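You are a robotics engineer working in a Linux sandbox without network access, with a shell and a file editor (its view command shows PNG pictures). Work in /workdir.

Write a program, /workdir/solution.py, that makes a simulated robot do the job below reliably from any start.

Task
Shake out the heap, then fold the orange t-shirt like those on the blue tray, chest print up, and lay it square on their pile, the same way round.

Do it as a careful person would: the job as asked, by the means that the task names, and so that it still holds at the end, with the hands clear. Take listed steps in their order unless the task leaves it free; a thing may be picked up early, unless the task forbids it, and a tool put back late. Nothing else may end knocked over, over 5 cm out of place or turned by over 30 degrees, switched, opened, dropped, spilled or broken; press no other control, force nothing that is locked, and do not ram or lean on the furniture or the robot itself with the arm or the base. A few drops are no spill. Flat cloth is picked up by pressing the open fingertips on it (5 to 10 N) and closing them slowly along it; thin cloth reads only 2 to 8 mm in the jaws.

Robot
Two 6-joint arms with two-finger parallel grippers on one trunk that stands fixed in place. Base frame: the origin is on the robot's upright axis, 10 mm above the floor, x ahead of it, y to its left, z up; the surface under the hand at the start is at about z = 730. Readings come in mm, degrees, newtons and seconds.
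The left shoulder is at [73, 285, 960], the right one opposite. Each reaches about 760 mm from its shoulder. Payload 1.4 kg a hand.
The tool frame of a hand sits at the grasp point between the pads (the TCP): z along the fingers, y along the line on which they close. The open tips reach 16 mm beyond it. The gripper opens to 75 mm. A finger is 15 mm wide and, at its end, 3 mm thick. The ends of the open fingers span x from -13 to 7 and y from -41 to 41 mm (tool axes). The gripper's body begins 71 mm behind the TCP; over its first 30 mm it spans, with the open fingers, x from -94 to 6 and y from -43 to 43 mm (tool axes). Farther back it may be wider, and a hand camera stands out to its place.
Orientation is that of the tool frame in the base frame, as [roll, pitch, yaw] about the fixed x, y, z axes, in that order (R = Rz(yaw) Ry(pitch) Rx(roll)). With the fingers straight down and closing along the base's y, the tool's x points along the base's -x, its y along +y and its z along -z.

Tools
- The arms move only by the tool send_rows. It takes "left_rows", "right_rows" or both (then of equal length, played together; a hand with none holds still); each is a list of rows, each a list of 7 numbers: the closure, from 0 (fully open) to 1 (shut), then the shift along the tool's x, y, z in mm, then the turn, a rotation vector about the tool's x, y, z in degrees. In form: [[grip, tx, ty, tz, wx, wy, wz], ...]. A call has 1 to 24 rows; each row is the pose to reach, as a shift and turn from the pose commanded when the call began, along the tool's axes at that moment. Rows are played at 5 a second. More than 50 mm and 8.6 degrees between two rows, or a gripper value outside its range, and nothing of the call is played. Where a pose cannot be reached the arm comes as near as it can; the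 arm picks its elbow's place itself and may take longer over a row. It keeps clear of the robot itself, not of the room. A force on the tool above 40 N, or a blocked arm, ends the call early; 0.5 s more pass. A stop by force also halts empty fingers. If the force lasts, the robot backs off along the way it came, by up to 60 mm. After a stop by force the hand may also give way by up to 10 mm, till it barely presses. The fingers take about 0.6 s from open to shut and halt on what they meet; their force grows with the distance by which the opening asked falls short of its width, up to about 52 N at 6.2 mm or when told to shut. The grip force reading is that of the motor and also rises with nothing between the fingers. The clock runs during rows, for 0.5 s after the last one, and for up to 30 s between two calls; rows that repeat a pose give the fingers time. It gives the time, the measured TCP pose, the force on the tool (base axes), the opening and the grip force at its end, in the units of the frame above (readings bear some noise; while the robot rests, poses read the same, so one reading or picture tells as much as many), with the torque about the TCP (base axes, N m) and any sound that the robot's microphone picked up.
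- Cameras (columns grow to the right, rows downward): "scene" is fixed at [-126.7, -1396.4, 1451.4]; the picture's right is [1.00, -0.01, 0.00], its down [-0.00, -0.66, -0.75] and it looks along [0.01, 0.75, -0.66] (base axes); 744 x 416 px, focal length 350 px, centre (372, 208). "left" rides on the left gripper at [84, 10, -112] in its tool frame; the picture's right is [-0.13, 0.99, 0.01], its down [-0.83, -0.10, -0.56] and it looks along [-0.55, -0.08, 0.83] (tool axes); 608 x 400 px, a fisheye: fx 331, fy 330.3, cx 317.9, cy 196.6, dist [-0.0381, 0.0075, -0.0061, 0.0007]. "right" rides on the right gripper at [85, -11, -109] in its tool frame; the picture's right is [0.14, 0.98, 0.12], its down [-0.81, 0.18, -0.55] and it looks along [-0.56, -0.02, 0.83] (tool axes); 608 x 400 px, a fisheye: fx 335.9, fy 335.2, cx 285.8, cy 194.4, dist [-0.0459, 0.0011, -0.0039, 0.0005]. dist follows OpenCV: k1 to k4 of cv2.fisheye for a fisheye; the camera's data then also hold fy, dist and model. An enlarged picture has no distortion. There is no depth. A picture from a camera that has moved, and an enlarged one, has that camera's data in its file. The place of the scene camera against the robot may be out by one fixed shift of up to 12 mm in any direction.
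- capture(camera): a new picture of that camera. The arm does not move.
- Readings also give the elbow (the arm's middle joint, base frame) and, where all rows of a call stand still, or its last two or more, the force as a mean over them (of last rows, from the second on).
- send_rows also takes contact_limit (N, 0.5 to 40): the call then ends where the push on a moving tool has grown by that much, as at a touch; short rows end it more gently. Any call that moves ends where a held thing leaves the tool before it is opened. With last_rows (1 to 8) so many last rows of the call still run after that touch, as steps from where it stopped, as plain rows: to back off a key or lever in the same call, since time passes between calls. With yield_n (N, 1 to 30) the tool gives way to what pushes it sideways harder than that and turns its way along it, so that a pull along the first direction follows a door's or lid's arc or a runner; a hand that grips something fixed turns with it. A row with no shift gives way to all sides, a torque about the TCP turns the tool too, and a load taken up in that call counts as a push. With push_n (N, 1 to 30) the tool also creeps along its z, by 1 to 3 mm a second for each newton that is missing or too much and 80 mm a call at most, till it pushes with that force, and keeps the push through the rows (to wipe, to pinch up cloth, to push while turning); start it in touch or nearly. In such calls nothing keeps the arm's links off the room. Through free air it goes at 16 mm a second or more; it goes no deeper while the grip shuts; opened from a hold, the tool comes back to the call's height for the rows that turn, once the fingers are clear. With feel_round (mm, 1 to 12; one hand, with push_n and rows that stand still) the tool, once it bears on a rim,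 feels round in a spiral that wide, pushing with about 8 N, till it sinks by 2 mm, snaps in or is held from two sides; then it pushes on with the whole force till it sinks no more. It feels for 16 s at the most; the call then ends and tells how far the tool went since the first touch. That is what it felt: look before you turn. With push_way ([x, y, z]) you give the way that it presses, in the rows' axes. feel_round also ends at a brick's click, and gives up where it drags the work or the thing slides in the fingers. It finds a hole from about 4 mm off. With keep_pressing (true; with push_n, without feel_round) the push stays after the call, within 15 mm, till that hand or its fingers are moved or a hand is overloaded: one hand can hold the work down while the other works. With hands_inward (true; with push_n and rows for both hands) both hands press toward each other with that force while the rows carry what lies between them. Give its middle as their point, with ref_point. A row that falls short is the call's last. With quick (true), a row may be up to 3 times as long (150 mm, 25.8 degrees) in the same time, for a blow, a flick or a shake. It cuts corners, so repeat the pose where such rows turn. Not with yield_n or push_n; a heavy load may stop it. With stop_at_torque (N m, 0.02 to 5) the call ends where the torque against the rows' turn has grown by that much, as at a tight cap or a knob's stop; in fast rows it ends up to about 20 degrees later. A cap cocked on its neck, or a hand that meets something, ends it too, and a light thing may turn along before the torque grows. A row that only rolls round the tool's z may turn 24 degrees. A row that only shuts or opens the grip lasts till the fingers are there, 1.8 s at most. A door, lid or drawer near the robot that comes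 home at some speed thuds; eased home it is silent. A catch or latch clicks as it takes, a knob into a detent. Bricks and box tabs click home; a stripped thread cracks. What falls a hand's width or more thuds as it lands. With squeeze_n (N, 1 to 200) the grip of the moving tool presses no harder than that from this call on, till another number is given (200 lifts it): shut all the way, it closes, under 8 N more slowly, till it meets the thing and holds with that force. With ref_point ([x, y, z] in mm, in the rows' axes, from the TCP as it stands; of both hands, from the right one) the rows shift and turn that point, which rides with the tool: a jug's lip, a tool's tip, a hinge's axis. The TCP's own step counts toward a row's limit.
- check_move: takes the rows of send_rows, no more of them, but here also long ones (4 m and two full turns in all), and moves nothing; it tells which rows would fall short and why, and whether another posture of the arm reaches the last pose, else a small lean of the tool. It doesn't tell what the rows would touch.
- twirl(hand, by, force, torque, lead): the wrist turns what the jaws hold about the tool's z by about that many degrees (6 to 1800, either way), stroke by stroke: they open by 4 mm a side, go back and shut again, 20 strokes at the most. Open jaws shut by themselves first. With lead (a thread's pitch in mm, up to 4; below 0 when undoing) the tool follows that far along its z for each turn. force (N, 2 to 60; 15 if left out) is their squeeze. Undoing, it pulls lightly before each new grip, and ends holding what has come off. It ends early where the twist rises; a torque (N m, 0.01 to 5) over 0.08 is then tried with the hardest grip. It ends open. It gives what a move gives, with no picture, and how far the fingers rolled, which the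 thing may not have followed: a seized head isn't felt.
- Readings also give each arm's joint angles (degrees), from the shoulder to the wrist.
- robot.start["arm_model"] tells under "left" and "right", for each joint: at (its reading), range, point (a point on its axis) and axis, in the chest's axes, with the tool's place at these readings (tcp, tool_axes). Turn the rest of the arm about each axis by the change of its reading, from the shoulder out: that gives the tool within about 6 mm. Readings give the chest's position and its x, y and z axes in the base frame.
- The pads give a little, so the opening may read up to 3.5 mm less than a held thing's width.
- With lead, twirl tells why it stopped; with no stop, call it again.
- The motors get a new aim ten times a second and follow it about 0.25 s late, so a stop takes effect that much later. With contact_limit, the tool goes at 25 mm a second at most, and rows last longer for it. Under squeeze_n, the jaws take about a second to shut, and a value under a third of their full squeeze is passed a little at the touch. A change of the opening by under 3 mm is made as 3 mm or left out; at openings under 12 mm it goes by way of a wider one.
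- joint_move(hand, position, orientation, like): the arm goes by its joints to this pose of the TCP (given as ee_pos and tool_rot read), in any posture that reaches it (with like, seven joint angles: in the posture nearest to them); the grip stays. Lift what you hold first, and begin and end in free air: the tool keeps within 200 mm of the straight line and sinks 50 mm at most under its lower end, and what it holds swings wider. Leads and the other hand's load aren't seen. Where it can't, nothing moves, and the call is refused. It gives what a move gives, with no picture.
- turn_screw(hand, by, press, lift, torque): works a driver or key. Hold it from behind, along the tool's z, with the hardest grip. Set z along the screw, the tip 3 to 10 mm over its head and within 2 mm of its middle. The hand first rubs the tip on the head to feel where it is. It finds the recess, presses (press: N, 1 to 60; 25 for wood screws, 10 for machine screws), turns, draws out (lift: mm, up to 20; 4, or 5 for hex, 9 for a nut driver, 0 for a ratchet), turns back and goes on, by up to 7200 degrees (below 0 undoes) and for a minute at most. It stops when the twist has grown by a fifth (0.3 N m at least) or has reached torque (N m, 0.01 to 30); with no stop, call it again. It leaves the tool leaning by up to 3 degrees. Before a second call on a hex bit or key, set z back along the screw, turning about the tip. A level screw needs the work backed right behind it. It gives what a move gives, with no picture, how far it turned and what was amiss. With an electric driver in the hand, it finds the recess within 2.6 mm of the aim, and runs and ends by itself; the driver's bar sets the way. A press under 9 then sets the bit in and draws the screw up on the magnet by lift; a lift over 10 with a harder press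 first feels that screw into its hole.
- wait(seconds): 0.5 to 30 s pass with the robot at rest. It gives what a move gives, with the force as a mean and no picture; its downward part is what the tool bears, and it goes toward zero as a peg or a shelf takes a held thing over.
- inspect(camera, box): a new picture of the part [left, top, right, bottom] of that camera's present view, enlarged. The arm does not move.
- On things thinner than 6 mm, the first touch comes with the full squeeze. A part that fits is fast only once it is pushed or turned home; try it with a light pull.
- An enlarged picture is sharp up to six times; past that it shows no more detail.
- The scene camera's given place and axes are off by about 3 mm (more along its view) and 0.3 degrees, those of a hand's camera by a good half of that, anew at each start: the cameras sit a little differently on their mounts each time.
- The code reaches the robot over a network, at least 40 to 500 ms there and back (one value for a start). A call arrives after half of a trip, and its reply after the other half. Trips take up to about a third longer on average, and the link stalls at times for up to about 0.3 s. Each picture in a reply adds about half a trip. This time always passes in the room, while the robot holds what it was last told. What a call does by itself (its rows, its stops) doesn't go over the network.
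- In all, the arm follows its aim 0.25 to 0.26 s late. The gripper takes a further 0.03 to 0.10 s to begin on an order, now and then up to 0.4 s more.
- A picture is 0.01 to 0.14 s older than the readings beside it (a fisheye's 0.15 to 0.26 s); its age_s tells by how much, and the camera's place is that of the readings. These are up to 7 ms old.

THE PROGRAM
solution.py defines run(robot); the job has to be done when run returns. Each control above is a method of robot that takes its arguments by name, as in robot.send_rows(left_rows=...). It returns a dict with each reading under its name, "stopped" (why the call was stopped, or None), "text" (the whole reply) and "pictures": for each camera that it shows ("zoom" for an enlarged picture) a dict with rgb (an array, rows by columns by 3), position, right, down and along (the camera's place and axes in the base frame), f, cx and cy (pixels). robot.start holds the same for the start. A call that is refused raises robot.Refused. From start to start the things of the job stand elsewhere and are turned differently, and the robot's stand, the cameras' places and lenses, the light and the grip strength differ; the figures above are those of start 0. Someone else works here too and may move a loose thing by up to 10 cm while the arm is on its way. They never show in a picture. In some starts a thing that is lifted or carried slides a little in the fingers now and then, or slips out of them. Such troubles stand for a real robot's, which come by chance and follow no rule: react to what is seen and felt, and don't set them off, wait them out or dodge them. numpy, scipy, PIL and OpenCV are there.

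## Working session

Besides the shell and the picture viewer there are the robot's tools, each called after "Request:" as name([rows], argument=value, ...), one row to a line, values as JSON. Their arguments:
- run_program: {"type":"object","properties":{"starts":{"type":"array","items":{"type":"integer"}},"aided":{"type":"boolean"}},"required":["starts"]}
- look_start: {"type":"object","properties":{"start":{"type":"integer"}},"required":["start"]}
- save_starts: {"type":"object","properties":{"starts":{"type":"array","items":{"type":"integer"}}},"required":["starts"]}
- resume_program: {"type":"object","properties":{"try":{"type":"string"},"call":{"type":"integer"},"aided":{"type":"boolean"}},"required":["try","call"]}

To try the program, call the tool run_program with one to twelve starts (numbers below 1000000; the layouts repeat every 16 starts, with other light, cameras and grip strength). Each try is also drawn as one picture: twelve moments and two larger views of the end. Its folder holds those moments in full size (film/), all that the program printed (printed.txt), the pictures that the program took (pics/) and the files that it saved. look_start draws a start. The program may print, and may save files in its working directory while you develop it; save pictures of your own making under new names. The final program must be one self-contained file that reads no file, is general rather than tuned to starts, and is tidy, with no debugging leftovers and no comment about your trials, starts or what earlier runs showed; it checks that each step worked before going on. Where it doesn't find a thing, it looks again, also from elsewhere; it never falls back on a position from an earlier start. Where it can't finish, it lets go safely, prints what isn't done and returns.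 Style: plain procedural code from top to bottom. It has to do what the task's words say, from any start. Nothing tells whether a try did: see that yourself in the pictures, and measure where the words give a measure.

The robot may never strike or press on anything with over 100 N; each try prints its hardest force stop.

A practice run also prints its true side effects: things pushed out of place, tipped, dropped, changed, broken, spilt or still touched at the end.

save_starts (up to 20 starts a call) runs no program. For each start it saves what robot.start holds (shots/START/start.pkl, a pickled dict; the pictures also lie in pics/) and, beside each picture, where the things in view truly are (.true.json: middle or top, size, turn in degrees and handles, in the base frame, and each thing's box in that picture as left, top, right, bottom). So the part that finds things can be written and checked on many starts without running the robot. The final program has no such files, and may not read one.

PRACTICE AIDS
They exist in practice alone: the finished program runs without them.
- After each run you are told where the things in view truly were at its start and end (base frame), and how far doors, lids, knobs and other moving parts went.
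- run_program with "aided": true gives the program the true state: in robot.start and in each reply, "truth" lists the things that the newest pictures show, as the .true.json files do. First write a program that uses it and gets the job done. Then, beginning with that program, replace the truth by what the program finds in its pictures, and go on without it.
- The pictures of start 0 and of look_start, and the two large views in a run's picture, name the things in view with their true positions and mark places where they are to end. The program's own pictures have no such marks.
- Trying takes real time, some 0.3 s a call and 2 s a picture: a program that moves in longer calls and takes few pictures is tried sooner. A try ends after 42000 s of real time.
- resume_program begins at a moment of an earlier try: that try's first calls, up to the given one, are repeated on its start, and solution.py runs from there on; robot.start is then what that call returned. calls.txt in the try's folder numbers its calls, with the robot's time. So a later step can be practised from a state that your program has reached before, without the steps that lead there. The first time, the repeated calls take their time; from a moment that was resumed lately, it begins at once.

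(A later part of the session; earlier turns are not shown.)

```bash
cd /workdir && cat src/e_unfold.py src/f_fold.py; cat t26.py t10.py
```

```text
# ---------------------------------------------------------------- shaking out

# The hands' way with the hanging shirt: share of the distance from the table's near edge, and height.
SHAKE = ((1, 580), (1, 480), (1, 600), (0.9, 480), (0.7, 590), (0.45, 575), (0.2, 560), (0.05, 545), (0, 520))
BRING = ((1, 580), (0.85, 580), (0.55, 575), (0.25, 560), (0.05, 545), (0, 520))
LAY = ((0, 480), (0, 425), (0, 360), (0, 290), (0.03, 220), (0.12, 160), (0.26, 110), (0.42, 70), (0.58, 45), (0.74, 30), (0.88, 28),
       (0.97, 28), (1, 26))
MOST_SHAKES = 9


def free_length(rig, poses=None):
    """The length of the table to the right of the tray."""
    return table_coordinates(rig, tray_corners(rig, poses))[..., 1].min(-1) - rig["room"][2]


def left_end(rig):
    """How far to the left the shirt may lie."""
    return min(rig["room"][2] + free_length(rig) - 25, 200)


def shake_with_one_hand(rig, spot, height=3.0, **how):
    """Lifts the shirt clear of the table by one spot, shakes it and lays it down lengthwise."""
    spot = at_height(spot, rig["table_z"] + height)[None]
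    high, low = np.array([[[360.0, -450, 1570]], [[360.0, -450, 1445]]])
    first, last = np.array([[75.0, -550]]), np.array([[360.0, min(left_end(rig), 120) - 20]])
    while reach(rig, "right", on_table(rig, *last[0])) > 695:
        last -= [8, 3]
    above, touching, down = (on_table(rig, *(first + share * (last - first)).T, height) for share, height in ((0, 725), (0.2, 590), (1, 25)))
    path = route(spot, (spot + up(60), 70), (at_height(0.6 * spot + 0.4 * high, spot[:, 2] + 330), 130), (low - up(100), 130), (high, 80),
                 (low, 130), (high, 130), (low, 130), (high, 130), (above, 65), (touching, 70), (down, 110))
    ridges = heading(path - FOOT["right"]) - np.interp(path[..., 2], [1000, 1500], [0, 80])
    plan = plan_carry(rig, ["right"], path, ridges, grip_firmness=0.06)
    pinch(rig, plan, **how)
    set_down(rig, plan)


def abreast(rig, depth, height, span, shift):
    """Places for the left and the right hand, side by side over the free part of the table."""
    return on_table(rig, depth, (rig["room"][2] + left_end(rig)) / 2 + shift + np.array([span, -span]) / 2, height)


def swing(start, goal, shares):
    """Rows for two hands that turn the line between them rather than shorten it."""
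    shares = np.asarray(shares)[:, None]
    a, b = start[0] - start[1], goal[0] - goal[1]
    spans = length(a[:2]) + shares * (length(b[:2]) - length(a[:2]))
    lines = np.c_[direction(heading(a) + shares[:, 0] * wrap(heading(b) - heading(a))) * spans, a[2] + shares * (b[2] - a[2])]
    middles = start.mean(0) + shares * (goal.mean(0) - start.mean(0))
    return np.stack([middles + lines / 2, middles - lines / 2], 1)


def lift_and_stretch(rig, spots, ridges, expected, raised, shift, sweeps):
    """Lifts the shirt by two spots and parts the hands till it is taut; returns their attitudes and the distance that keeps it so."""
    spots = at_height(spots[:, :2] - sweeps, rig["table_z"] + 3)
    span = min(length(spots[0] - spots[1]), 720)
    path = swing(spots, abreast(rig, 100, 0, span, shift), [0, 0, 0.1, 0.25, 0.45, 0.65, 0.85, 1])
    path = path + np.array([0, 0.1, 0.27, 0.45, 0.63, 0.8, 0.92, 1])[:, None, None] * at_height(np.zeros((2, 2)), 580 + raised)
    lines = np.unwrap(heading(path[:, 0] - path[:, 1]), period=360)[[*range(8), 7], None]
    span = np.clip(expected + 65, span + 65, span + 140)
    path = np.vstack([path, [abreast(rig, 100, 580 + raised, span, shift)]])
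    twists = np.clip(wrap(ridges - lines[0], 180), -70, 20) * np.linspace(1, 0, len(path))[:, None]
    plan = plan_carry(rig, HANDS, path, lines + twists, grip_firmness=0.1, sweeps=sweeps, either_way=False)
    pinch(rig, plan)
    while True:
        follow(rig, plan, slice(5, -4))
        reached = length((fingertips(rig, "left") - fingertips(rig, "right"))[:2])
        if span - reached > 28 or span > 830:
            return plan["angles"][-5], reached - 0.3 * (span - reached)
        span += 90
        path = np.array([abreast(rig, 100, 580 + raised, span - less, shift) for less in (90, 0)])
        plan = plan_carry(rig, HANDS, path, lines[-1], held=plan["angles"][-5])


def shake_with_both_hands(rig, spots, ridges, expected=700.0, hem=(0, 0), farthest=655.0, sweep=0.0, depth=510.0, way=SHAKE):
    """Shakes the shirt out by two spots, lowers it past the table's near edge and draws it up over that, away from the robot.
    A hand at the hem sweeps both layers in from the near side, and is held a little higher, so that the collar hangs flat."""
    order = np.argsort(-spots[:, 1])
    spots, ridges, hem = spots[order], np.broadcast_to(ridges, 2)[order], np.array(hem)[order]
    raised, shift = 45.0 * hem, 25.0 * (hem[0] - hem[1])
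    held, span = lift_and_stretch(rig, spots, ridges, expected, raised, shift, sweep * hem[:, None] * direction(ridges + 90))
    near, far = np.maximum(200 - abreast(rig, 0, 0, span, shift)[:, 0], -40), np.full(2, depth)
    for _ in range(60):
        near += 2 * (length((abreast(rig, near, 0, span, shift) - FEET)[:, :2]) < 215)
        far -= 4 * np.array([reach(rig, hand, spot) > farthest for hand, spot in zip(HANDS, abreast(rig, far, 0, span, shift))])
    far = np.minimum(far, far.min() + 50)
    path = [abreast(rig, near + share * (100 - near), height + raised, span, shift) for share, height in way]
    path += [abreast(rig, near + share * (far - near), height + raised * (1 - share), span, shift) for share, height in LAY]
    set_down(rig, plan_carry(rig, HANDS, np.array(path), rig["table_yaw"] + 90, held=held), 4)


def shake_again(rig, sight, state):
    """Makes the shake that suits how the shirt lies, and tells how it should lie then: in a long "bunch",
    such a bunch "reversed" with its hem to the right, "spread" from two hands, or on its front with the far side "folded" in."""
    rig["shakes"] = rig["shakes"] + 1 if state in ("spread", "folded") else 0
    ends = np.array([end_spot(rig, sight, hand, rig["table_yaw"] + way) for hand, way in zip(HANDS, (63, -117))])
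    spot = ends[1] if state in ("bunch", "reversed", "packet") else sharpest_tip(rig, sight)
    if state == "bunch" and length(ends[0, :2] - ends[1, :2]) > 570 - 30 * rig["repeats"]:
        shake_with_both_hands(rig, ends, ends[:, 2])
        return "spread"
    if rig["shakes"]:
        pose, hem_pose, evidence, flat = recognise(rig, sight)
        note("FIT", round(evidence, 1), pose, hem_pose, flat, len(sight["print"]), shows_print(sight, pose))
        if flat and shows_print(sight, pose) and rig["shakes"] <= MOST_SHAKES:
            places = FAR_GRIPS + [rig["size"][1] / 2, 0]
            spots = np.array([spot_on_shirt(sight, *pair) for pair in zip((pose, hem_pose), places)])
            shake_with_both_hands(rig, spots, pose[2], length(places[1] - places[0]), (0, 1), 720, depth=478.0, way=BRING)
            return "folded"
        corner = tip_spot(sight, -length(MAP_POINTS - placed(pose, HEM + [70, 110])[0]))[:2]
        hem, hem_from_right = (spot_near(rig, sight, hand, corner) for hand in HANDS)
        shoulder = spot_near(rig, sight, "right", spot_on_shirt(sight, pose, SHOULDER_GRIP))
        wide_open = flat or sight["shirt"].sum() * MAP_MM ** 2 > 240000
        likely = evidence > (2.8 if pose[2] < 76 else 5.4)
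        promising = pose[3] > 0 and rig["shakes"] < (MOST_SHAKES if wide_open else 4 if likely else 0)
        if promising and length(hem - corner) < 70 and hem[1] > shoulder[1] + 100 and length(hem - shoulder) > 400:
            shake_with_both_hands(rig, np.array([shoulder, hem]), heading(hem - shoulder), length(HEM_GRIP - SHOULDER_GRIP), (0, 1), 695, 22.0)
            return "spread"
        if rig["shakes"] > 5:
            shake_with_one_hand(rig, shoulder)
            return "reversed"
        if length(hem_from_right - corner) < 70:
            spot = hem_from_right
    shake_with_one_hand(rig, spot)
    return "bunch"


def far_fold(sight, pose):
    """How far the folded far side lies from the shirt's middle, at the shoulder and at the hem, and how crooked it is."""
    stations = np.arange(70, 650, 20)
    edge = -side_lines(sight["shirt"], pose, stations)[0]
    line = np.polyfit(stations[1:] - 10, edge, 1)
    return np.polyval(line, [60, 665]), np.abs(edge - np.polyval(line, stations[1:] - 10)).max()


# ---------------------------------------------------------------- folding

# Friction of cloth on the table, and how far a shirt that is drawn along by its hem drifts toward the robot.
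FRICTION, DRIFT = 0.5, 9.0
# The y where both hands reach the collar, and the tray's radius of gyration.
COLLAR_Y, TRAY_GYRATION = -340.0, 200.0
# The way to the pile: shares of the turn and of the height, then distance beyond the place of release and share of the shirt's length.
LIFT = np.array([[0, 0, 0.02, 0.08, 0.19, 0.34, 0.52, 0.7, 0.85, 0.95], [0, 0.12, 0.34, 0.58, 0.8, 0.95, 1, 1, 1, 1]])
TRAIL = ((125, 1.17), (155, 1.17), (196, 1.17), (250, 1.18), (285, 1.18), (270, 1.03), (225, 0.76), (158, 0.53), (86, 0.33), (26, 0.17), (0, 0.05))
# The collar end lags in the swing, so the hands aim this far to the right of it, and with this turn.
LEAD = (14.0, -2.5)
# Turn, tilt and side of the left and the right hand at four stations of that way.
FLIP = np.array([[0, 42, -12, -6, 3, -12], [0, 35, 15, 0, -8, 15], [0, 35, 65, 10, -8, 70], [5, 35, 40, 35, 20, 55]])
# A smoothing stroke on the pile: distance from its middle, height, outward pull and push.
STROKE = np.array([[76, 45, 0, 0], [76, 12, 0, 0], [76, -2, 0, 2], [87, -2, 1, 2.5], [99, -2, 2, 2.5], [109, -2, 2, 2], [113, 12, 0, 0], [109, 45, 0, 0]])


def carry(rig, path, ridges, leans=0.0, strokes=0, sweeps=(0.0, 0.0), stiffness=0.0, **how):
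    """Pinches the cloth with both hands at the path's first row and lets go so many strokes before its last."""
    plan = plan_carry(rig, HANDS, path, ridges, leans, sweeps=sweeps, stiffness=stiffness)
    pinch(rig, plan, **how)
    set_down(rig, plan, strokes=strokes)


def stroked(path, way, distance):
    """The path with two more rows, on which the opened fingers stroke the pinched edge flat."""
    return np.vstack([path, [path[-1] + at_height(share * distance * direction(way), rise) for share, rise in ((0.5, 0), (1, 4))]])


def fold_near_side(rig, sight, pose, line):
    """Turns the near sleeve and hem corner over onto the shirt's back, about a line so far from its middle at the shoulder and the hem."""
    candidates = np.array([spot_on_shirt(sight, pose, SLEEVE_GRIP - shift * np.array([0.8, 0.6])) for shift in range(0, 90, 8)])
    sleeve = candidates[np.argmax(np.minimum(table_coordinates(rig, candidates)[:, 0], 24) + np.minimum(candidates[:, 0], TRUNK[0] + 50))]
    grips = unplaced(pose, np.array([spot_on_shirt(sight, pose, HEM_GRIP), sleeve]))
    lines = np.interp(grips[:, 1], FAR_GRIPS[:, 1], line + [13, 8])
    radii = grips[:, 0] - lines
    path = [at_height(placed(pose, grips), rig["table_z"] + 3)]
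    for out, rise in ((0.93, 0.2), (0.75, 0.5), (0.45, 0.8), (0.1, 0.97), (-0.2, 0.92), (-0.5, 0.72), (-0.75, 0.45), (-0.92, 0.2), (-1, 0)):
        xy = placed(pose, np.c_[lines + out * radii + 8 * (1 - out), grips[:, 1] + [5, 0]])
        path.append(at_height(xy, rig["table_z"] + np.array([16, 22]) + rise * (radii - 15)))
    path = stroked(np.array(path), pose[2] - 90, 40)
    carry(rig, path, pose[2], np.linspace(0, 30, len(path))[:, None, None] * direction(pose[2] - 90), 2, opening=44)


def near_side_grips(strip):
    """Spots at the hem and at the shoulder on the near side of the lengthwise folded shirt."""
    return placed(strip["pose"], np.c_[strip["sides"][1, [-3, 2]] - 18, [strip["length"] - 40, 85]])


def pull_nearer(rig, strip):
    """Draws the lengthwise folded shirt by its near side to the table's near right corner."""
    spots = at_height(near_side_grips(strip), rig["table_z"] + 4)
    hem = on_table(rig, 372 - rig["room"][0], min(35, left_end(rig) - 45), 14)
    shoulder = hem - (length(spots[0] - spots[1]) + 4) * at_height(direction(82), 0)
    shoulder[0] += max(25 - table_coordinates(rig, shoulder)[0], 0)
    path = route(spots, (spots + up(12), 20), (np.array([hem, shoulder]), 55))
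    carry(rig, path, heading(path[:, :1] - path[:, 1:]), stiffness=0.1, opening=46)


def fold_in_half(rig, strip, wanted):
    """Lifts the hem, draws the shirt along till its collar is within both hands' reach, and lays the hem on the shoulders.
    A shirt that lies slack is folded shorter, since it will hang out on its way to the pile."""
    pose, free = strip["pose"], strip["length"] - 30
    spots = at_height(placed(pose, np.c_[strip["sides"][::-1, -1] + [-24, 24], [free, free]]), rig["table_z"] + 4)
    ahead = at_height(direction(pose[2]), 0)
    goal = COLLAR_Y - spots[:, 1].mean()
    lying = free + FRICTION * 280 - np.sqrt((FRICTION * 280) ** 2 + 280 ** 2 + 2 * FRICTION * 280 * free)
    slack = HEM[1] - 14 - strip["length"]
    top = goal - (2 * wanted - 1.7 * slack - 8 - free) + lying + FRICTION * lying * np.arccosh(1 + 280 / (FRICTION * lying))
    radius = (free - 90) / 2
    way = list(route((0, 0, 0), (np.array([0, 0, 25]), 30), (np.array([0.3 * top, 0, 150]), 65), (np.array([top, 0, 280]), 50)))
    way += [(top, 0, 280), ((top + goal + radius) / 2, DRIFT / 2, 280)]
    way += [(goal + radius * (1 - out), DRIFT, 24 + rise * (radius - 24))
            for out, rise in ((0, 0.95), (0.2, 0.88), (0.45, 0.7), (0.68, 0.48), (0.86, 0.26), (0.97, 0.08), (1, 0))]
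    path = stroked(spots + (np.array(way) @ turn(2, pose[2]).T)[:, None], pose[2] + 180, 45)
    carry(rig, path, pose[2] + 90, -np.linspace(7, 30, len(path))[:, None, None] * ahead[:2], 2, 25 * ahead, 0.1, opening=60)


def push_tray(rig, cost):
    """Pushes the tray by its left or right rim, with the shut left hand, to the pose of least cost."""
    pushes = []
    for side, ahead, slant in itertools.product((1, -1), range(-160, 161, 10), range(-16, 17, 4)):
        contact, way = np.array([side * (rig["room"][10] / 2 + 4), ahead]), slant - 90 * side
        yaws = rig["tray"][2] + np.degrees(contact[::-1] @ direction(way - 90) / TRAY_GYRATION ** 2) * np.arange(0, 180, 6)
        steps = 6 * direction(yaws + way)
        poses = np.c_[rig["tray"][:2] + np.cumsum(steps, 0) - steps[0], yaws, np.ones(len(yaws))]
        path = np.vstack([placed(poses[:1], contact + [side * 24, 0]), placed(poses, contact)])
        fine = (np.abs(length(path - FOOT["left"][:2]) - 430) < 188) & (table_coordinates(rig, path)[..., 1] < rig["room"][3] - 8)
        costs = np.where(np.cumprod(fine)[1:], cost(poses) + 0.1 * abs(slant), np.inf)
        last = np.argmin(costs)
        pushes.append((costs[last], path[:last + 2], np.r_[yaws[0], yaws[:last + 1]] - 90 * side, poses[2 * last // 3]))
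    _, path, ways, on_its_way = min(pushes, key=lambda push: push[0])
    plan = plan_carry(rig, ["left"], at_height(path, rig["table_z"] + 2), ways[:, None] + 90, 15 * direction(ways)[:, None])
    approach(rig, plan, 1)
    follow(rig, plan, [1, 2, 3, 4, 4], forces=up([0, 0, 0, -1, -1]))
    rig["tray"], rows = on_its_way, [*range(5, len(path) + 4), -5, -5, -5]
    follow(rig, plan, rows, forces=at_height(7 * direction(np.r_[ways[1:], [ways[-1]] * 3]) * np.minimum(np.arange(len(rows)) / 3, 1)[:, None], -1)[:, None])
    follow(rig, plan, slice(-5, None), shifts=at_height(-12 * direction(ways[-1]), 0))


def tray_shift(poses, home):
    """How far the tray is from a pose, in mm; a degree counts as two."""
    return length((poses - home) * [1, 1, 2, 0])


def pile_strain(rig, poses):
    """By how much the pile is too far for the right hand or too near the trunk (mm), and too much turned for the left wrist (two for a degree)."""
    pose = pile_pose(rig)
    spots = placed(poses, unplaced(rig["tray"], placed(pose, [[105, 35], [-80, rig["size"][0] - 15]])))
    twist = wrap(heading(spots[..., 1, :] - FOOT["left"][:2]) + 180 - pose[2] - poses[..., 2] + rig["tray"][2])
    return np.maximum([reach(rig, "right", spots[..., 0, :]) - 698, TRUNK[0] + 80 - spots[..., 1, 0], 2 * (twist - 20)], 0).sum(0)


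def shift_tray(rig, lack):
    """Pushes the tray just so far as is needed, and remembers where it stood."""
    if rig["tray_home"] is None:
        rig["tray_home"] = rig["tray"]
    push_tray(rig, lambda poses: lack(poses) + 0.1 * tray_shift(poses, rig["tray_home"]))


def put_tray_back(rig):
    """Pushes the tray back to where it stood; tells whether it is there."""
    for tries_left in range(5, -1, -1):
        if rig["tray_home"] is None:
            return True
        try:
            look(rig)
            if tray_shift(rig["tray"], rig["tray_home"]) < 42 - 6 * tries_left:
                rig["tray_home"] = None
            elif tries_left:
                push_tray(rig, lambda poses: tray_shift(poses, rig["tray_home"]))
        except Trouble as trouble:
            print(trouble)
            let_go_safely(rig)
    return rig["tray_home"] is None


def lay_on_pile(rig, packet):
    """Hangs the folded shirt by its fold, turns its front away from the robot, swings it out and lays it on the pile, collar first."""
    pile, across, hang = rig["pile"], np.array([77.0, -77.0]), packet["length"] + 7
    spots = at_height(placed(packet["pose"], np.c_[across, [packet["length"] - 30] * 2]), rig["table_z"] + 5)
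    aim, end = np.r_[placed(pile["pose"], [LEAD[0], 0])[0], pile["pose"][2] + LEAD[1], 1], pile["length"] - 15
    trail = [at_height(placed(aim, np.c_[-across - [10, -4], [end - ahead] * 2]), rig["table_z"] + PILE_HEIGHT + rise * hang) for ahead, rise in TRAIL]
    path = swing(spots, at_height(trail[0], spots[0, 2]), LIFT[0]) + up(LIFT[1] * (trail[0] - spots)[0, 2])
    path = stroked(np.vstack([path, trail]), aim[2] + np.array([-12, 12]), np.clip(trail[-1][:, 0].min() - TRUNK[0] - 53, 10, 45))
    turns, tilts, sides = np.array([np.interp(range(len(path)), [0, 6, 14, 20], column) for column in FLIP.T]).reshape(2, 3, -1).transpose(1, 2, 0)
    ridges = np.unwrap(heading(path[:, 1] - path[:, 0]), period=360)[:, None] + turns
    leans = tilts[..., None] * direction(ridges) + sides[..., None] * direction(ridges + 90)
    plan = plan_carry(rig, HANDS, path, ridges, leans, sweeps=25 * direction(ridges[0] + 90), stiffness=0.2, either_way=False)
    pinch(rig, plan, opening=58, force=9)
    set_down(rig, plan, strokes=2)


def smooth(rig, offset):
    """Strokes the shirt, whose collar lies so far beside the pile's, from its middle to both sides, at four places along it."""
    pose, stations = pile_pose(rig), np.linspace([62, 100], rig["pile"]["length"] - 35, 4)
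    out, height, pull, press = np.tile(STROKE, (len(stations), 1)).T
    down = np.repeat(stations, len(STROKE), 0)
    spots = np.stack([np.outer(out, [-1, 1]) + np.clip(0.8 * offset, -25, 20) * (1 - down / 400), down], -1)
    outward = direction(pose[2] + np.array([-90, 90]))
    path = at_height(placed(pose, spots), rig["table_z"] + PILE_HEIGHT + height[:, None])
    plan = plan_carry(rig, HANDS, path, heading(path - FEET), -25 * outward, grip_firmness=0.06)
    approach(rig, plan, 1)
    follow(rig, plan, slice(1, None), forces=np.pad(at_height(pull[:, None, None] * outward, -press[:, None]), [(3, 4), (0, 0), (0, 0)]))
from t10 import *
M.approach=lambda rig,plan,c:PL.append(plan);M.follow=lambda*a,**k:0
step=getattr(M,'plain_next_step',M.next_step)
for d,i0,i,st,bare in (('30',12,13,'laid',29),('30',12,14,'smoothed',29),('34',1,2,'bunch',None),('34',1,3,'bunch',None),('34',1,3,'smoothed',39),('51',31,32,'packet',37),('51',17,18,'laid',41),('42',82,84,'smoothed',21)):
    rig,k=get('033_start'+d,i0);k=load(f'runs/033_start{d}/k{i:02d}_look.pkl');rig['tray']=k['tray'];rig['bare_height']=bare
    M.look=lambda rig:k['views'];n=len(PL)
    try:r=step(rig,st,95)
    except M.Trouble as t:r=t
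    print(d,i,st,'->',r,len(PL)-n)
import sys,re
from hires import *
import importlib.util
sp=importlib.util.spec_from_file_location('sol','/workdir/solution.py');M=importlib.util.module_from_spec(sp);sp.loader.exec_module(M)
M.note=lambda*a:0;M.set_down=lambda*a,**k:0;PL=[]
M.pinch=lambda rig,plan,**k:PL.append(plan)
def get(d,i):
    rig=load(f'runs/{d}/k00_rig.pkl');k=load(f'runs/{d}/k{i:02d}_look.pkl');rig['tray']=k['tray'];rig['pile']=M.find_pile(rig,k['views']);rig['size']=rig['pile']['length'],rig['pile']['width']-4
    return rig,k
if __name__=='__main__':
  for d,i,st,rows in (('030_start21',7,'folded',range(1,6)),('030_start19',13,'packet',range(21,31))):
    rig,k=get(d,i);M.step_on_table(rig,k['views'],M.find_shirt(rig,k['views']),st);p=PL[-1];print(rig['errors']['right'][:6],rig['errors']['right'][13:16])
    for r in rows:
        q=M.motor_joints(rig,'right',p['path'][r,1],M.attitude(*p['angles'][r,1]));P,R=M.forward('right',q)[:2];c=P+M.HAND_CORNERS@R.T
        print(r,q.round(),p['angles'][r,1].round(),P.round(),c[:,[0,2]].round().ravel())
```

```bash
cd /workdir && cat src/dev.py src/dev2.py src/dev3.py | head -210; ls runs/034_start52 | head -30; cat sq.py
```

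```text
import pickle, time, os, traceback
np.set_printoptions(precision=1, suppress=True, linewidth=200)
LOG = []


def note(*a):
    with open("log.txt", "a") as f:
        print(*a, file=f)


def pack(o):
    if isinstance(o, dict):
        return {k: 0 if k == "field" else (("png", cv2.imencode(".png", v.astype(np.uint8))[1], v.dtype) if k in ("rgb", "free", "shirt", "cloth") else pack(v)) for k, v in o.items() if k not in ("robot", "log", "bare")}
    if isinstance(o, list):
        return [pack(v) for v in o]
    return o


def keep(tag, o):
    pickle.dump(pack(o), open(f"k{len(LOG):02d}_{tag}.pkl", "wb"))
    LOG.append(tag)


class Spy:
    def __init__(s, robot):
        s.r, s.start, s.Refused, s.truth, s.t0, s.clock = robot, robot.start, robot.Refused, {}, time.time(), robot.start.get("clock", 0)
        s.calls = 0

    def __getattr__(s, name):
        def call(**kw):
            t = time.time()
            r = getattr(s.r, name)(**kw)
            seen = set()
            s.calls += 1
            for thing in r.get("truth") or []:
                n = thing["name"] + ("2" if thing["name"] in seen else "")
                seen.add(n)
                s.truth[n] = thing
            if name in ("send_rows", "wait"):
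                n = max([len(kw.get(h + "_rows", [])) for h in HANDS])
                note(f"[{r['clock']:.1f} +{r['clock'] - s.clock:.1f} w{time.time() - t:.0f}/{time.time() - s.t0:.0f}] {name} n{n} {'Q' if kw.get('quick') else ''}", r["stopped"] or "",
                     *[f"{h[0]}: {np.array(r[h + '_ee_pos'])} F{np.array(r[h + '_ft_force'])} g{r[h + '_grip_width']}/{r[h + '_grasp_force']}" for h in HANDS if h + "_rows" in kw or name == "wait"])
                extra = [l for l in r["text"].splitlines() if not l.startswith(("left_", "right_", "clock", "chest", "truth")) and "joints allow" not in l]
                if extra:
                    note("    TEXT", " | ".join(extra)[:600])
                s.clock = r["clock"]
            return r
        return call


plain_look = look


def look(rig):
    views = plain_look(rig)
    side = scene_zoom(rig, (*rig["tray"][:2], 780), 300) if NOW[0] in ("laid", "smoothed") else scene_zoom(rig, (480, -30, 760), 600)
    keep("look", dict(views=views, zooms=[], side=side, tray=rig["tray"], truth=dict(rig["robot"].truth)))
    note("LOOK", len(LOG) - 1)
    note("TRAY", rig["tray"], "calls", rig["robot"].calls, "HEIGHT", "pile" in rig and pile_height(rig, views))
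    return views


ZOOMS, NOW = {"smoothed": ["left"]}, ["heap"]
T0, LIMIT = time.time(), 95


def out_of_time():
    return time.time() - T0 > LIMIT * 60 or os.path.exists("/workdir/ctl/stop")


def scene_zoom(rig, at, radius):
    cam = SCENE[0]
    (u, v), r = project(cam, np.array(at, float)), radius * cam["f"] / length(np.array(at) - cam["position"])
    h, w = cam["rgb"].shape[:2]
    try:
        return rig["robot"].inspect(camera="scene", box=[int(max(u - r, 0)), int(max(v - r * 0.7, 0)), int(min(u + r, w)), int(min(v + r * 0.7, h))])["pictures"]["zoom"]
    except Exception as e:
        note("zoom", e)


def snap(rig, tag, cams=()):
    tips = np.array([fingertips(rig, h) for h in HANDS])
    pics = [scene_zoom(rig, tips.mean(0) - [0, 0, (tips[:, 2].mean() - rig["table_z"]) / 2], 450)] + [rig["robot"].capture(camera=c)["pictures"][c] for c in cams]
    keep("snap_" + tag, dict(pics=pics, truth=dict(rig["robot"].truth), tips=tips))
    note("SNAP", len(LOG) - 1, tag, tips.ravel())


SCENE = []
SNAPS = {"lay_on_pile": (-6,), "fold_in_half": (-6,)}
plain_plan_carry, plain_set_down = plan_carry, set_down


def caller():
    return [f.name for f in traceback.extract_stack() if f.name not in ("<lambda>", "carry", "plan_carry", "set_down", "caller")][-1]


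def plan_carry(rig, *a, **k):
    try:
        p = plain_plan_carry(rig, *a, **k)
    except Trouble as e:
        v = e.__traceback__.tb_next.tb_frame.f_locals
        m = margins(rig, v["hands"], v["path"], v["angles"])
        note("NOPLAN", caller(), v["room"].round(), m.argmin(-1), v["path"][4].ravel(), v["angles"][4].ravel())
        raise
    room = margins(rig, p["hands"], p["path"], p["angles"])
    if len(p["path"]) > 11:
        note("PLAN", caller(), len(p["path"]), room.min().round(), *np.unravel_index(room.argmin(), room.shape), p["path"][4].ravel(), p["angles"][4].ravel(), p["path"][-5].ravel(), p["angles"][-5].ravel())
    return p


def set_down(rig, plan, first=5, *a, **k):
    for stop in SNAPS.get(caller(), ()):
        stop %= len(plan["path"])
        follow(rig, plan, slice(first, stop))
        snap(rig, caller(), HANDS)
        first = stop
    plain_set_down(rig, plan, first, *a, **k)


plain_next_step, plain_run, plain_survey, plain_job = next_step, run, survey, job


def next_step(rig, state, steps_left):
    if out_of_time():
        look(rig)
        return "askew"
    NOW[0] = state
    note("STATE", state, rig["tray_home"], "calls", rig["robot"].calls)
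    try:
        return plain_next_step(rig, state, steps_left if REDO else 0)
    except Trouble as t:
        note("TROUBLE", t)
        raise


def survey(rig):
    if rig["robot"].start["clock"] < 1:
        plain_survey(rig)
        return keep("rig", rig)
    old = pickle.load(open(f"/workdir/runs/{RESUME['run']}/k00_rig.pkl", "rb"))
    rig.update({k: old[k] for k in ("errors", "room", "table", "tray", "table_z", "table_yaw")})
    SCENE[0] = pickle.load(open(f"/workdir/shots/{int(RESUME['run'].split('start')[1]) % 16}/start.pkl", "rb"))["pictures"]["scene"]
    for hand in HANDS:
        if rig["aim"][hand][6] > 0.75:
            rig["aim"][hand][6] = 1
    if RESUME.get("slid"):
        rig["tray_home"] = rig["tray"]
    if "pile" in RESUME:
        rig["pile"] = find_pile(rig, saved_look(rig, RESUME["pile"]))
        rig["size"] = rig["pile"]["length"], rig["pile"]["width"]
    rig.update(RESUME.get("rig", {}))
    keep("rig", rig)


def saved_look(rig, name):
    k = unpack(pickle.load(open("/workdir/runs/" + name + "_look.pkl", "rb")))
    rig["tray"] = k["tray"]
    return k["views"]


def job(rig):
    if rig["robot"].start["clock"] < 1:
        state = plain_job(rig)
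    elif "op" in RESUME:
        state = RESUME["op"](rig, saved_look(rig, RESUME["sight"]))
        NOW[0] = "smoothed"
        look(rig)
    else:
        state = plain_job(rig, RESUME["state"])
    note("END", state)
    return state


def run(robot):
    SCENE.append(robot.start["pictures"].get("scene"))
    plain_run(Spy(robot))


def unpack(o):
    if isinstance(o, dict):
        return {k: unpack(v) for k, v in o.items()}
    if isinstance(o, list):
        return [unpack(v) for v in o]
    if isinstance(o, tuple) and len(o) == 3 and isinstance(o[0], str) and o[0] == "png":
        return cv2.imdecode(o[1], -1).astype(o[2])
    return o
REDO = True
SNAPS = {}
LIMIT = 235
calls.txt
film
film.png
k00_rig.pkl
k01_look.pkl
k02_look.pkl
k03_look.pkl
k04_look.pkl
k05_look.pkl
k06_look.pkl
k07_look.pkl
k08_look.pkl
k09_look.pkl
k10_look.pkl
k11_look.pkl
k12_look.pkl
k13_look.pkl
k14_look.pkl
k15_look.pkl
k16_look.pkl
k17_look.pkl
k18_look.pkl
k19_look.pkl
k20_look.pkl
k21_look.pkl
k22_look.pkl
k23_look.pkl
k24_look.pkl
k25_look.pkl
k26_look.pkl
import sys,re,glob
for d in sorted(glob.glob(f'runs/{sys.argv[1]}_start*')):
    log=open(d+'/log.txt').read();o=''
    for s in log.split('STATE ')[1:]:
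        st=s.split()[0];i=re.search(r'LOOK (\d+)',s)
        o+={'folded':'F','strip':'t','smoothed':'M','laid':'L'}.get(st,st[0])
        if st in('folded','smoothed','packet') and i:o+=i[1]
        m=re.search(r'FAR \[[^\]]*\] (\w+) \[([^\]]*)\] (\d+)',s)
        if m:o+='(%s%s)'%('' if m[1]=='True' else '~',','.join('%d'%float(x) for x in m[2].split()))
        m=re.search(r'JUDGE (\S+) (\S+)',s)
        if m:o+='(%.0f,%.0f)'%(float(m[1]),float(m[2]))
        if 'push_tray' in s:o+='>'
        if 'TROUBLE' in s:o+='!'+(i[1] if i else '')
        o+=' '
    print(d[5:],re.findall(r'w\d+/(\d+)',log)[-1],o)
```

```bash
cd /workdir && cat src/b_see.py; cat jd.py t35.py fin2.py
```

```text
# ---------------------------------------------------------------- cameras

# Postures of the right arm for looking; the left arm takes their mirror images.
SURVEY = np.array([[0, -10, 88, 85, 0, 0], [0, 0, 65, 86, -20, -100], [15, 15, 50, 86, 10, -100], [-10, 25, 50, 80, 0, -90],
                   [15, 35, 55, 80, 0, -45], [10, 40, 50, 50, 10, -20], [-20, 15, 90, 60, 0, 30], [-20, 15, 50, 86, 0, 90],
                   [5, 15, 50, 86, 0, 100], [0, 0, 65, 86, 20, 100]], float)
# The view from above: x at its top, y at its left, mm a pixel, rows and columns.
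MAP_X, MAP_Y, MAP_MM, MAP_SHAPE = 1100.0, 720.0, 2.0, (520, 740)
# Expected size of an arm's errors: joint offsets, sag, play, shift and lean of its foot, turn and shift of its camera.
ARM_GUESS = np.r_[np.zeros(6), 0, 0.06, 0.03, 0.35, 0, 0, 0.2, 0, 0, 0, 0, -0.4, np.zeros(6)]
ARM_SPREAD = np.r_[0.5, 0.6, 0.6, 3, 2, 2.5, 0.01, 0.05, 0.05, 0.5, 0.7, 0.01, 0.3, 14, 8, 5, 0.3, 0.4, 0.2, 0.2, 0.2, 2, 2, 2]


def project(cam, points):
    """Pixels of points in the base frame."""
    d = np.asarray(points, float) - cam["position"]
    x, y, z = d @ cam["right"], d @ cam["down"], d @ cam["along"]
    if cam.get("model") == "fisheye":
        r = np.hypot(x, y) + 1e-9
        t = np.minimum(np.arctan2(r, z), 1.5)
        scale = t * np.polyval([*cam["dist"][::-1], 1], t * t) / r
    else:
        scale = 1 / np.maximum(z, 1e-3)
    return np.stack([cam["cx"] + cam["f"] * x * scale, cam["cy"] + cam.get("fy", cam["f"]) * y * scale], -1)


def sample(image, pixels, how=cv2.INTER_LINEAR):
    return cv2.remap(image, np.clip(pixels, -9, 9999).astype(np.float32), None, how)


def orangeness(rgb):
    level = rgb.astype(np.float32) + 4
    rest = level[..., 1:].mean(-1)
    return (level[..., 0] - rest) / (level[..., 0] + rest)


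def take_view(rig, hand, box=None):
    """A picture of a hand's camera, with the arm's posture and the pixels that its shut fingers leave free."""
    if box is None:
        cam = rig["robot"].capture(camera=hand)["pictures"][hand]
    else:
        cam = rig["robot"].inspect(camera=hand, box=[int(v) for v in box])["pictures"]["zoom"]
    p, R = read_pose(rig["reply"], hand)
    free = np.ones(cam["rgb"].shape[:2], np.uint8)
    for part in ([[8, -5, 22], [8, 5, 22], [8, 38, -71], [8, -38, -71]], [[10, -62, -62], [10, 62, -62], [10, 62, -150], [10, -62, -150]]):
        corners = p + np.array(part, float) @ R.T
        rim = np.vstack([np.linspace(a, b, 12) for a, b in zip(corners, np.roll(corners, -1, 0))])
        cv2.fillPoly(free, [np.clip(project(cam, rim), -9999, 9999).astype(np.int32)], 0)
    if box is None:
        v, u = np.indices(free.shape)
        free[np.hypot(u - cam["cx"], v - cam["cy"]) > 0.98 * cam["f"]] = 0
    free[[0, 1, -2, -1]] = free[:, [0, 1, -2, -1]] = 0
    q = read_joints(rig, hand)
    return {"hand": hand, "cam": cam, "q": q, "read": (p, R), "torque": gravity_torque(*forward(hand, q)[1:]), "free": free}


def true_camera(view, errors):
    """The camera's data corrected for the arm's errors."""
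    hand, cam, (p0, R0) = view["hand"], dict(view["cam"]), view["read"]
    p, R = forward(hand, view["q"] + joint_error(errors, view["torque"]))[:2]
    T = foot_turn(errors)
    cam["turn"] = T @ R @ turn(0, errors[18]) @ turn(1, errors[19]) @ turn(2, errors[20]) @ R0.T
    cam["position"] = FOOT[hand] + errors[13:16] + T @ (p - FOOT[hand] + R @ ((cam["position"] - p0) @ R0 + errors[21:24]))
    for axis in ("right", "down", "along"):
        cam[axis] = cam["turn"] @ cam[axis]
    return cam


def to_map(xy):
    xy = np.asarray(xy, float)
    return np.stack([MAP_Y - xy[..., 1], MAP_X - xy[..., 0]], -1) / MAP_MM


def from_map(pixels):
    pixels = np.asarray(pixels, float) * MAP_MM
    return np.stack([MAP_X - pixels[..., 1], MAP_Y - pixels[..., 0]], -1)


def at_height(xy, z):
    xy = np.asarray(xy, float)[..., :2]
    return np.concatenate([xy, np.broadcast_to(z, xy.shape[:-1])[..., None]], -1)


MAP_POINTS = from_map(np.stack(np.indices(MAP_SHAPE)[::-1], -1))


def map_polygon(corners):
    return cv2.fillPoly(np.zeros(MAP_SHAPE, np.uint8), [np.round(to_map(corners)).astype(np.int32)], 1) > 0


def grow(mask, mm):
    """Widens a mask of the view from above by so many mm, or narrows it."""
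    if mm < 0:
        return ~grow(~mask, -mm)
    return cv2.distanceTransform((~mask).astype(np.uint8), cv2.DIST_L2, 5) <= mm / MAP_MM


def largest_blob(mask):
    labels, count = ndimage.label(mask)
    return labels == 1 + np.argmax(np.bincount(labels.ravel(), minlength=2)[1:]) if count else mask


# ---------------------------------------------------------------- calibration on the table's and the tray's edges

def room_corners(room):
    near, far, right, left, yaw, z, _, tray_x, tray_y, tray_yaw, tray_width, tray_length, rim = room
    table = np.array([[near, right, z], [near, left, z], [far, left, z], [far, right, z]]) @ turn(2, yaw).T
    tray = np.array([[-1, -1, 0], [-1, 1, 0], [1, 1, 0], [1, -1, 0]]) * [tray_length / 2, tray_width / 2, 0]
    return table, tray @ turn(2, tray_yaw).T + [tray_x, tray_y, z + rim]


def room_lines(room):
    """The table's three free edges, the foot and top of its upstand, and the tray's four rims."""
    table, tray = room_corners(room)
    ends = np.vstack([table, table + [0, 0, room[6]], tray])
    return ends[[[0, 1], [1, 2], [3, 0], [2, 3], [6, 7], [8, 9], [9, 10], [10, 11], [11, 8]]]


def find_line(view, cam, kind, ends, window):
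    """Two viewing rays on the straight edge that lies within so many pixels of where it is expected."""
    first, last = unit(ends - cam["position"])
    normal = unit(np.cross(last, first))
    span = np.arccos(first @ last)
    angles = np.arange(0.06 * span, 0.94 * span, 1 / cam["f"])
    along = np.outer(np.cos(angles), first) + np.outer(np.sin(angles), np.cross(first, normal))
    if len(along) < 45:
        return None
    seen = np.flatnonzero(sample(view["free"], project(cam, cam["position"] + along)[None], cv2.INTER_NEAREST))
    if len(seen) < 45:
        return None
    along = along[seen[0]:seen[-1] + 1]
    bins = min(24, len(along) // 8)
    along = along[:len(along) // bins * bins]
    across = np.arange(-window - 2, window + 3)
    pixels = project(cam, cam["position"] + along + across[:, None, None] / cam["f"] * normal)
    usable = sample(view["free" if kind > 4 else "bare"], pixels, cv2.INTER_NEAREST)
    slope = (np.gradient(sample(view["log"], pixels), axis=0) * usable[..., None]).reshape(len(across), bins, -1, 3).mean(2)
    if kind < 3:
        edge = np.sqrt(slope.mean(-1) ** 2 + 4 * slope.var(-1)) / 0.02
    elif kind < 5:
        edge = slope.mean(-1) / (0.1 if kind == 4 else -0.1)
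    else:
        outside = np.roll(sample(view["bare"], pixels, cv2.INTER_NEAREST), -3, 0).reshape(len(across), bins, -1).mean(2)
        edge = slope @ [10, 14, -20] * outside
    edge = np.maximum(edge, 0) / (1 + np.abs(edge))
    shifts = np.arange(-window, window + 0.01, max(0.25, window / 30))
    shares = (np.arange(bins) + 0.5) / bins
    score = sum(np.interp(shifts[:, None] * (1 - s) + shifts * s, across, edge[:, j]) for j, s in enumerate(shares))
    score *= len(along) / len(seen) / bins
    i, j = np.unravel_index(np.argmax(score * (1 - 0.15 * (shifts[:, None] ** 2 + shifts ** 2) / max(window, 12) ** 2)), score.shape)
    if score[i, j] < 0.2:
        return None
    return unit(along[[0, -1]] + np.outer(shifts[[i, j]] / cam["f"], normal)) @ cam["turn"]


def line_misses(values, found):
    """How far, in pixels, the edges found lie from those of the model, and how far the model moves the hands."""
    lines, misses = room_lines(values[:13]), []
    errors = dict(zip(HANDS, values[13:].reshape(2, -1)))
    for view, kinds, rays in found:
        cam = true_camera(view, errors[view["hand"]])
        normals = unit(np.cross(lines[kinds, 0] - cam["position"], lines[kinds, 1] - cam["position"]))
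        misses.append(cam["f"] * (rays @ cam["turn"].T * normals).sum(1))
    upright = np.array([0.0, 0, 100, 80, 0, 0])
    for hand in HANDS:
        p, R = forward(hand, upright)[:2]
        misses.append((true_pose({"errors": errors}, hand, upright)[0] - p - R @ TIP) / 7)
    return np.concatenate(misses)


def find_tray(views, z):
    """Middle, yaw, width and length of the blue rim round something orange, or None."""
    guesses = []
    for view in views:
        pixels = project(view["cam"], at_height(MAP_POINTS, z + 10))
        rgb, free = sample(view["cam"]["rgb"], pixels), sample(view["free"], pixels, cv2.INTER_NEAREST) > 0
        level = np.log(cv2.blur(rgb, (3, 3)) + 6.0)
        blueness, cloth = level @ [-0.6, -0.4, 1.0], orangeness(rgb) > 0.2
        near_cloth = grow(cloth, 70) & ~cloth & free
        if near_cloth.sum() < 500:
            continue
        blue = (blueness > np.percentile(blueness[near_cloth], 30) + 0.3) & grow(cloth, 45) & free & ~cloth
        labels, _ = ndimage.label(grow(grow(grow(blue | cloth, 6), -24), 18))
        votes = np.bincount(labels[blue], minlength=2)[1:]
        blob = labels == 1 + np.argmax(votes)
        if votes.max() < 300:
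            continue
        middle, sides, angle = cv2.minAreaRect(MAP_POINTS[blob].astype(np.float32))
        yaw = wrap(angle + (0 if sides[0] > sides[1] else 90), 180)
        hidden = (grow(blob, 12) & ~blob & ~free).sum() / max((grow(blob, 12) & ~blob).sum(), 1)
        if hidden < 0.3 and 1.1 < max(sides) / min(sides) < 1.5 and length(view["cam"]["position"][:2] - middle) < 450:
            guesses.append([*middle, yaw, min(sides), max(sides)])
    return np.median(guesses, 0) if guesses else None


def calibrate(rig, views):
    """Fits the table, the tray and both arms' errors to the edges in the views; tells whether they fit."""
    tray = find_tray(views, 735.0)
    if tray is None:
        return False
    for view in views:
        view["log"] = np.log(cv2.GaussianBlur(view["cam"]["rgb"].astype(np.float32), (0, 0), 0.7) + 25)
        view["bare"] = view["free"] * cv2.erode((orangeness(view["cam"]["rgb"]) < 0.15).astype(np.uint8), np.ones((5, 5)))
    guess = np.r_[240, 1045, -600, 600, 0, 735, 70, tray, 10, ARM_GUESS, ARM_GUESS]
    spread = np.r_[30, 30, 30, 30, 5, 15, 10, 30, 30, 5, 20, 20, 2, ARM_SPREAD, ARM_SPREAD]
    values = guess.copy()
    for window in (45, 40, 30, 16, 8, 5, 3):
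        found = []
        for view in views:
            cam = true_camera(view, values[13:].reshape(2, -1)[HANDS.index(view["hand"])])
            lines = [(kind, find_line(view, cam, kind, ends, window)) for kind, ends in enumerate(room_lines(values[:13]))]
            lines = [line for line in lines if line[1] is not None]
            if lines:
                found.append((view, np.repeat([kind for kind, _ in lines], 2), np.vstack([rays for _, rays in lines])))
        misses = line_misses(values, found)
        J = np.stack([(line_misses(values + 0.01 * nudge, found) - misses) / 0.01 for nudge in np.diag(spread)], 1)
        step = np.zeros(len(values))
        for _ in range(15):
            weights = np.r_[1 / (max(window / 8, 0.6) ** 2 + (misses + J @ step)[:-6] ** 2), np.ones(6)]
            step = np.linalg.solve(J.T * weights @ J + np.eye(len(values)), -J.T @ (weights * misses) - (values - guess) / spread)
        values += step * spread
    misses = np.abs(line_misses(values, found))
    rig["errors"] = dict(zip(HANDS, values[13:].reshape(2, -1)))
    rig.update(room=values[:13], table=room_corners(values[:13])[0][:, :2], tray=np.r_[values[7:10], 1], table_z=values[5], table_yaw=values[4])
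    return (misses < 1).sum() > 6 * len(views)


def survey(rig):
    """Looks at the table from many postures and calibrates on it."""
    for nudge in (0, 8, -8):
        views = []
        for q in SURVEY + [-abs(nudge), 0, 0, 0, nudge, 0]:
            go(rig, {"left": np.r_[q * MIRROR, 1], "right": np.r_[q, 1]}, rest=1)
            views += [take_view(rig, hand) for hand in HANDS]
        if calibrate(rig, views):
            return views
    raise Trouble("the table and the blue tray were not found")
from t10 import *
import pickle
from mont import mont
O=[o for o in pickle.load(open('v/jd.pkl','rb')) if len(o['L'])==3 and (o['n'],o['i']) not in((51,31),(54,67),(62,42),(62,57),(40,66),(62,77))]
X,Y=np.meshgrid(np.arange(-200,200.),np.arange(-50,400.))
def crop(o,j,h):
    rig=o['rig'];v=o['L'][j]['view'];c=M.true_camera(v,rig['errors']['left']);pose=rig['pile']['pose']
    P=M.at_height(M.placed(pose,np.c_[X.ravel(),Y.ravel()]),rig['table_z']+h).reshape(X.shape+(3,));px=M.project(c,P)
    return M.sample(c['rgb'],px),M.sample(v['free'],px,0)>0,np.r_[M.unplaced(pose,c['position'][:2])[0],c['position'][2]-rig['table_z']]
def mask(rgb):return M.largest_blob(M.ndimage.binary_fill_holes(M.orangeness(cv2.blur(rgb,(3,3)))>0.2))
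tr=lambda o,q:M.unplaced(o['rig']['pile']['pose'],np.atleast_2d(q)[:,:2])
from jd import *
M.pile_height=lambda *a:0;E=[]
for o in O:
    rig=o['rig'];S=[]
    for j,h in enumerate((36,55,55)):
        rig['tray']=o['L'][j]['tray'];S.append(M.find_stack(rig,[0]*4+[o['L'][j]['view']],h))
    a,b=M.judge_top_shirt(S[1],S[0],0),M.judge_top_shirt(S[2],S[0],1);ov=S[2]['edges']-S[0]['edges']
    S[2]['edges']=S[0]['edges']+np.maximum(ov-[[7,-1],[7,5]],-4);c=M.judge_top_shirt(S[2],S[0],1);E.append((b[1],c[1]))
    n=[tr(o,o['L'][j]['T']['orange t-shirt']['neck'])[0,0]+12 for j in(1,2)]
    print(o['n'],'%2d'%o['i'],'L %3d(%3d) e%2d'%(a[0],n[0],a[1]),' M %3d(%3d) e%2d -> %2d'%(b[0],n[1],b[1],c[1]),ov.T.ravel().round(),'hem',-tr(o,o['L'][2]['T']['orange t-shirt']['own_corners'][0])[0,0].round())
E=np.array(E);print([(t,(E[20:]<t).mean(0)*100) for t in(22,24,26,29)])
"""fin2.py run_start:k,... cols: stack from the view over the tray, in the tray's frame"""
import sys
from hires import *
from mont import mont
ims=[]
for a in sys.argv[1].split(','):
  n,*ks=a.split(':');d='runs/'+n.replace('_','_start');rig=load(d+'/k00_rig.pkl')
  for i in ks:
    k=load(f'{d}/k{int(i):02d}_look.pkl');t=k['tray'];A,B=np.meshgrid(np.arange(195,-195,-1.),np.arange(210,-210,-1.))
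    P=S.at_height(S.placed(t,np.c_[A.ravel(),B.ravel()]),rig['table_z']+50).reshape(A.shape+(3,))
    C=[(v,S.true_camera(v,rig['errors'][v['hand']])) for v in k['views'] if v['hand']=='left']
    v,c=max(C,key=lambda vc:(S.sample(vc[0]['free'],S.project(vc[1],P),0)>0).mean()*1500-np.hypot(*(vc[1]['position'][:2]-t[:2])))
    im=S.sample(c['rgb'],S.project(c,P))[...,::-1].astype(np.float32);im=np.clip(im+2*(cv2.GaussianBlur(im,(0,0),1)-cv2.GaussianBlur(im,(0,0),8)).mean(-1,keepdims=True),0,255).astype(np.uint8).copy()
    cv2.putText(im,f'{n}:{i}',(3,14),0,.5,(0,255,255),1);ims.append(im)
mont(ims,'v/m.jpg',min(5,len(ims)),420,390)
```

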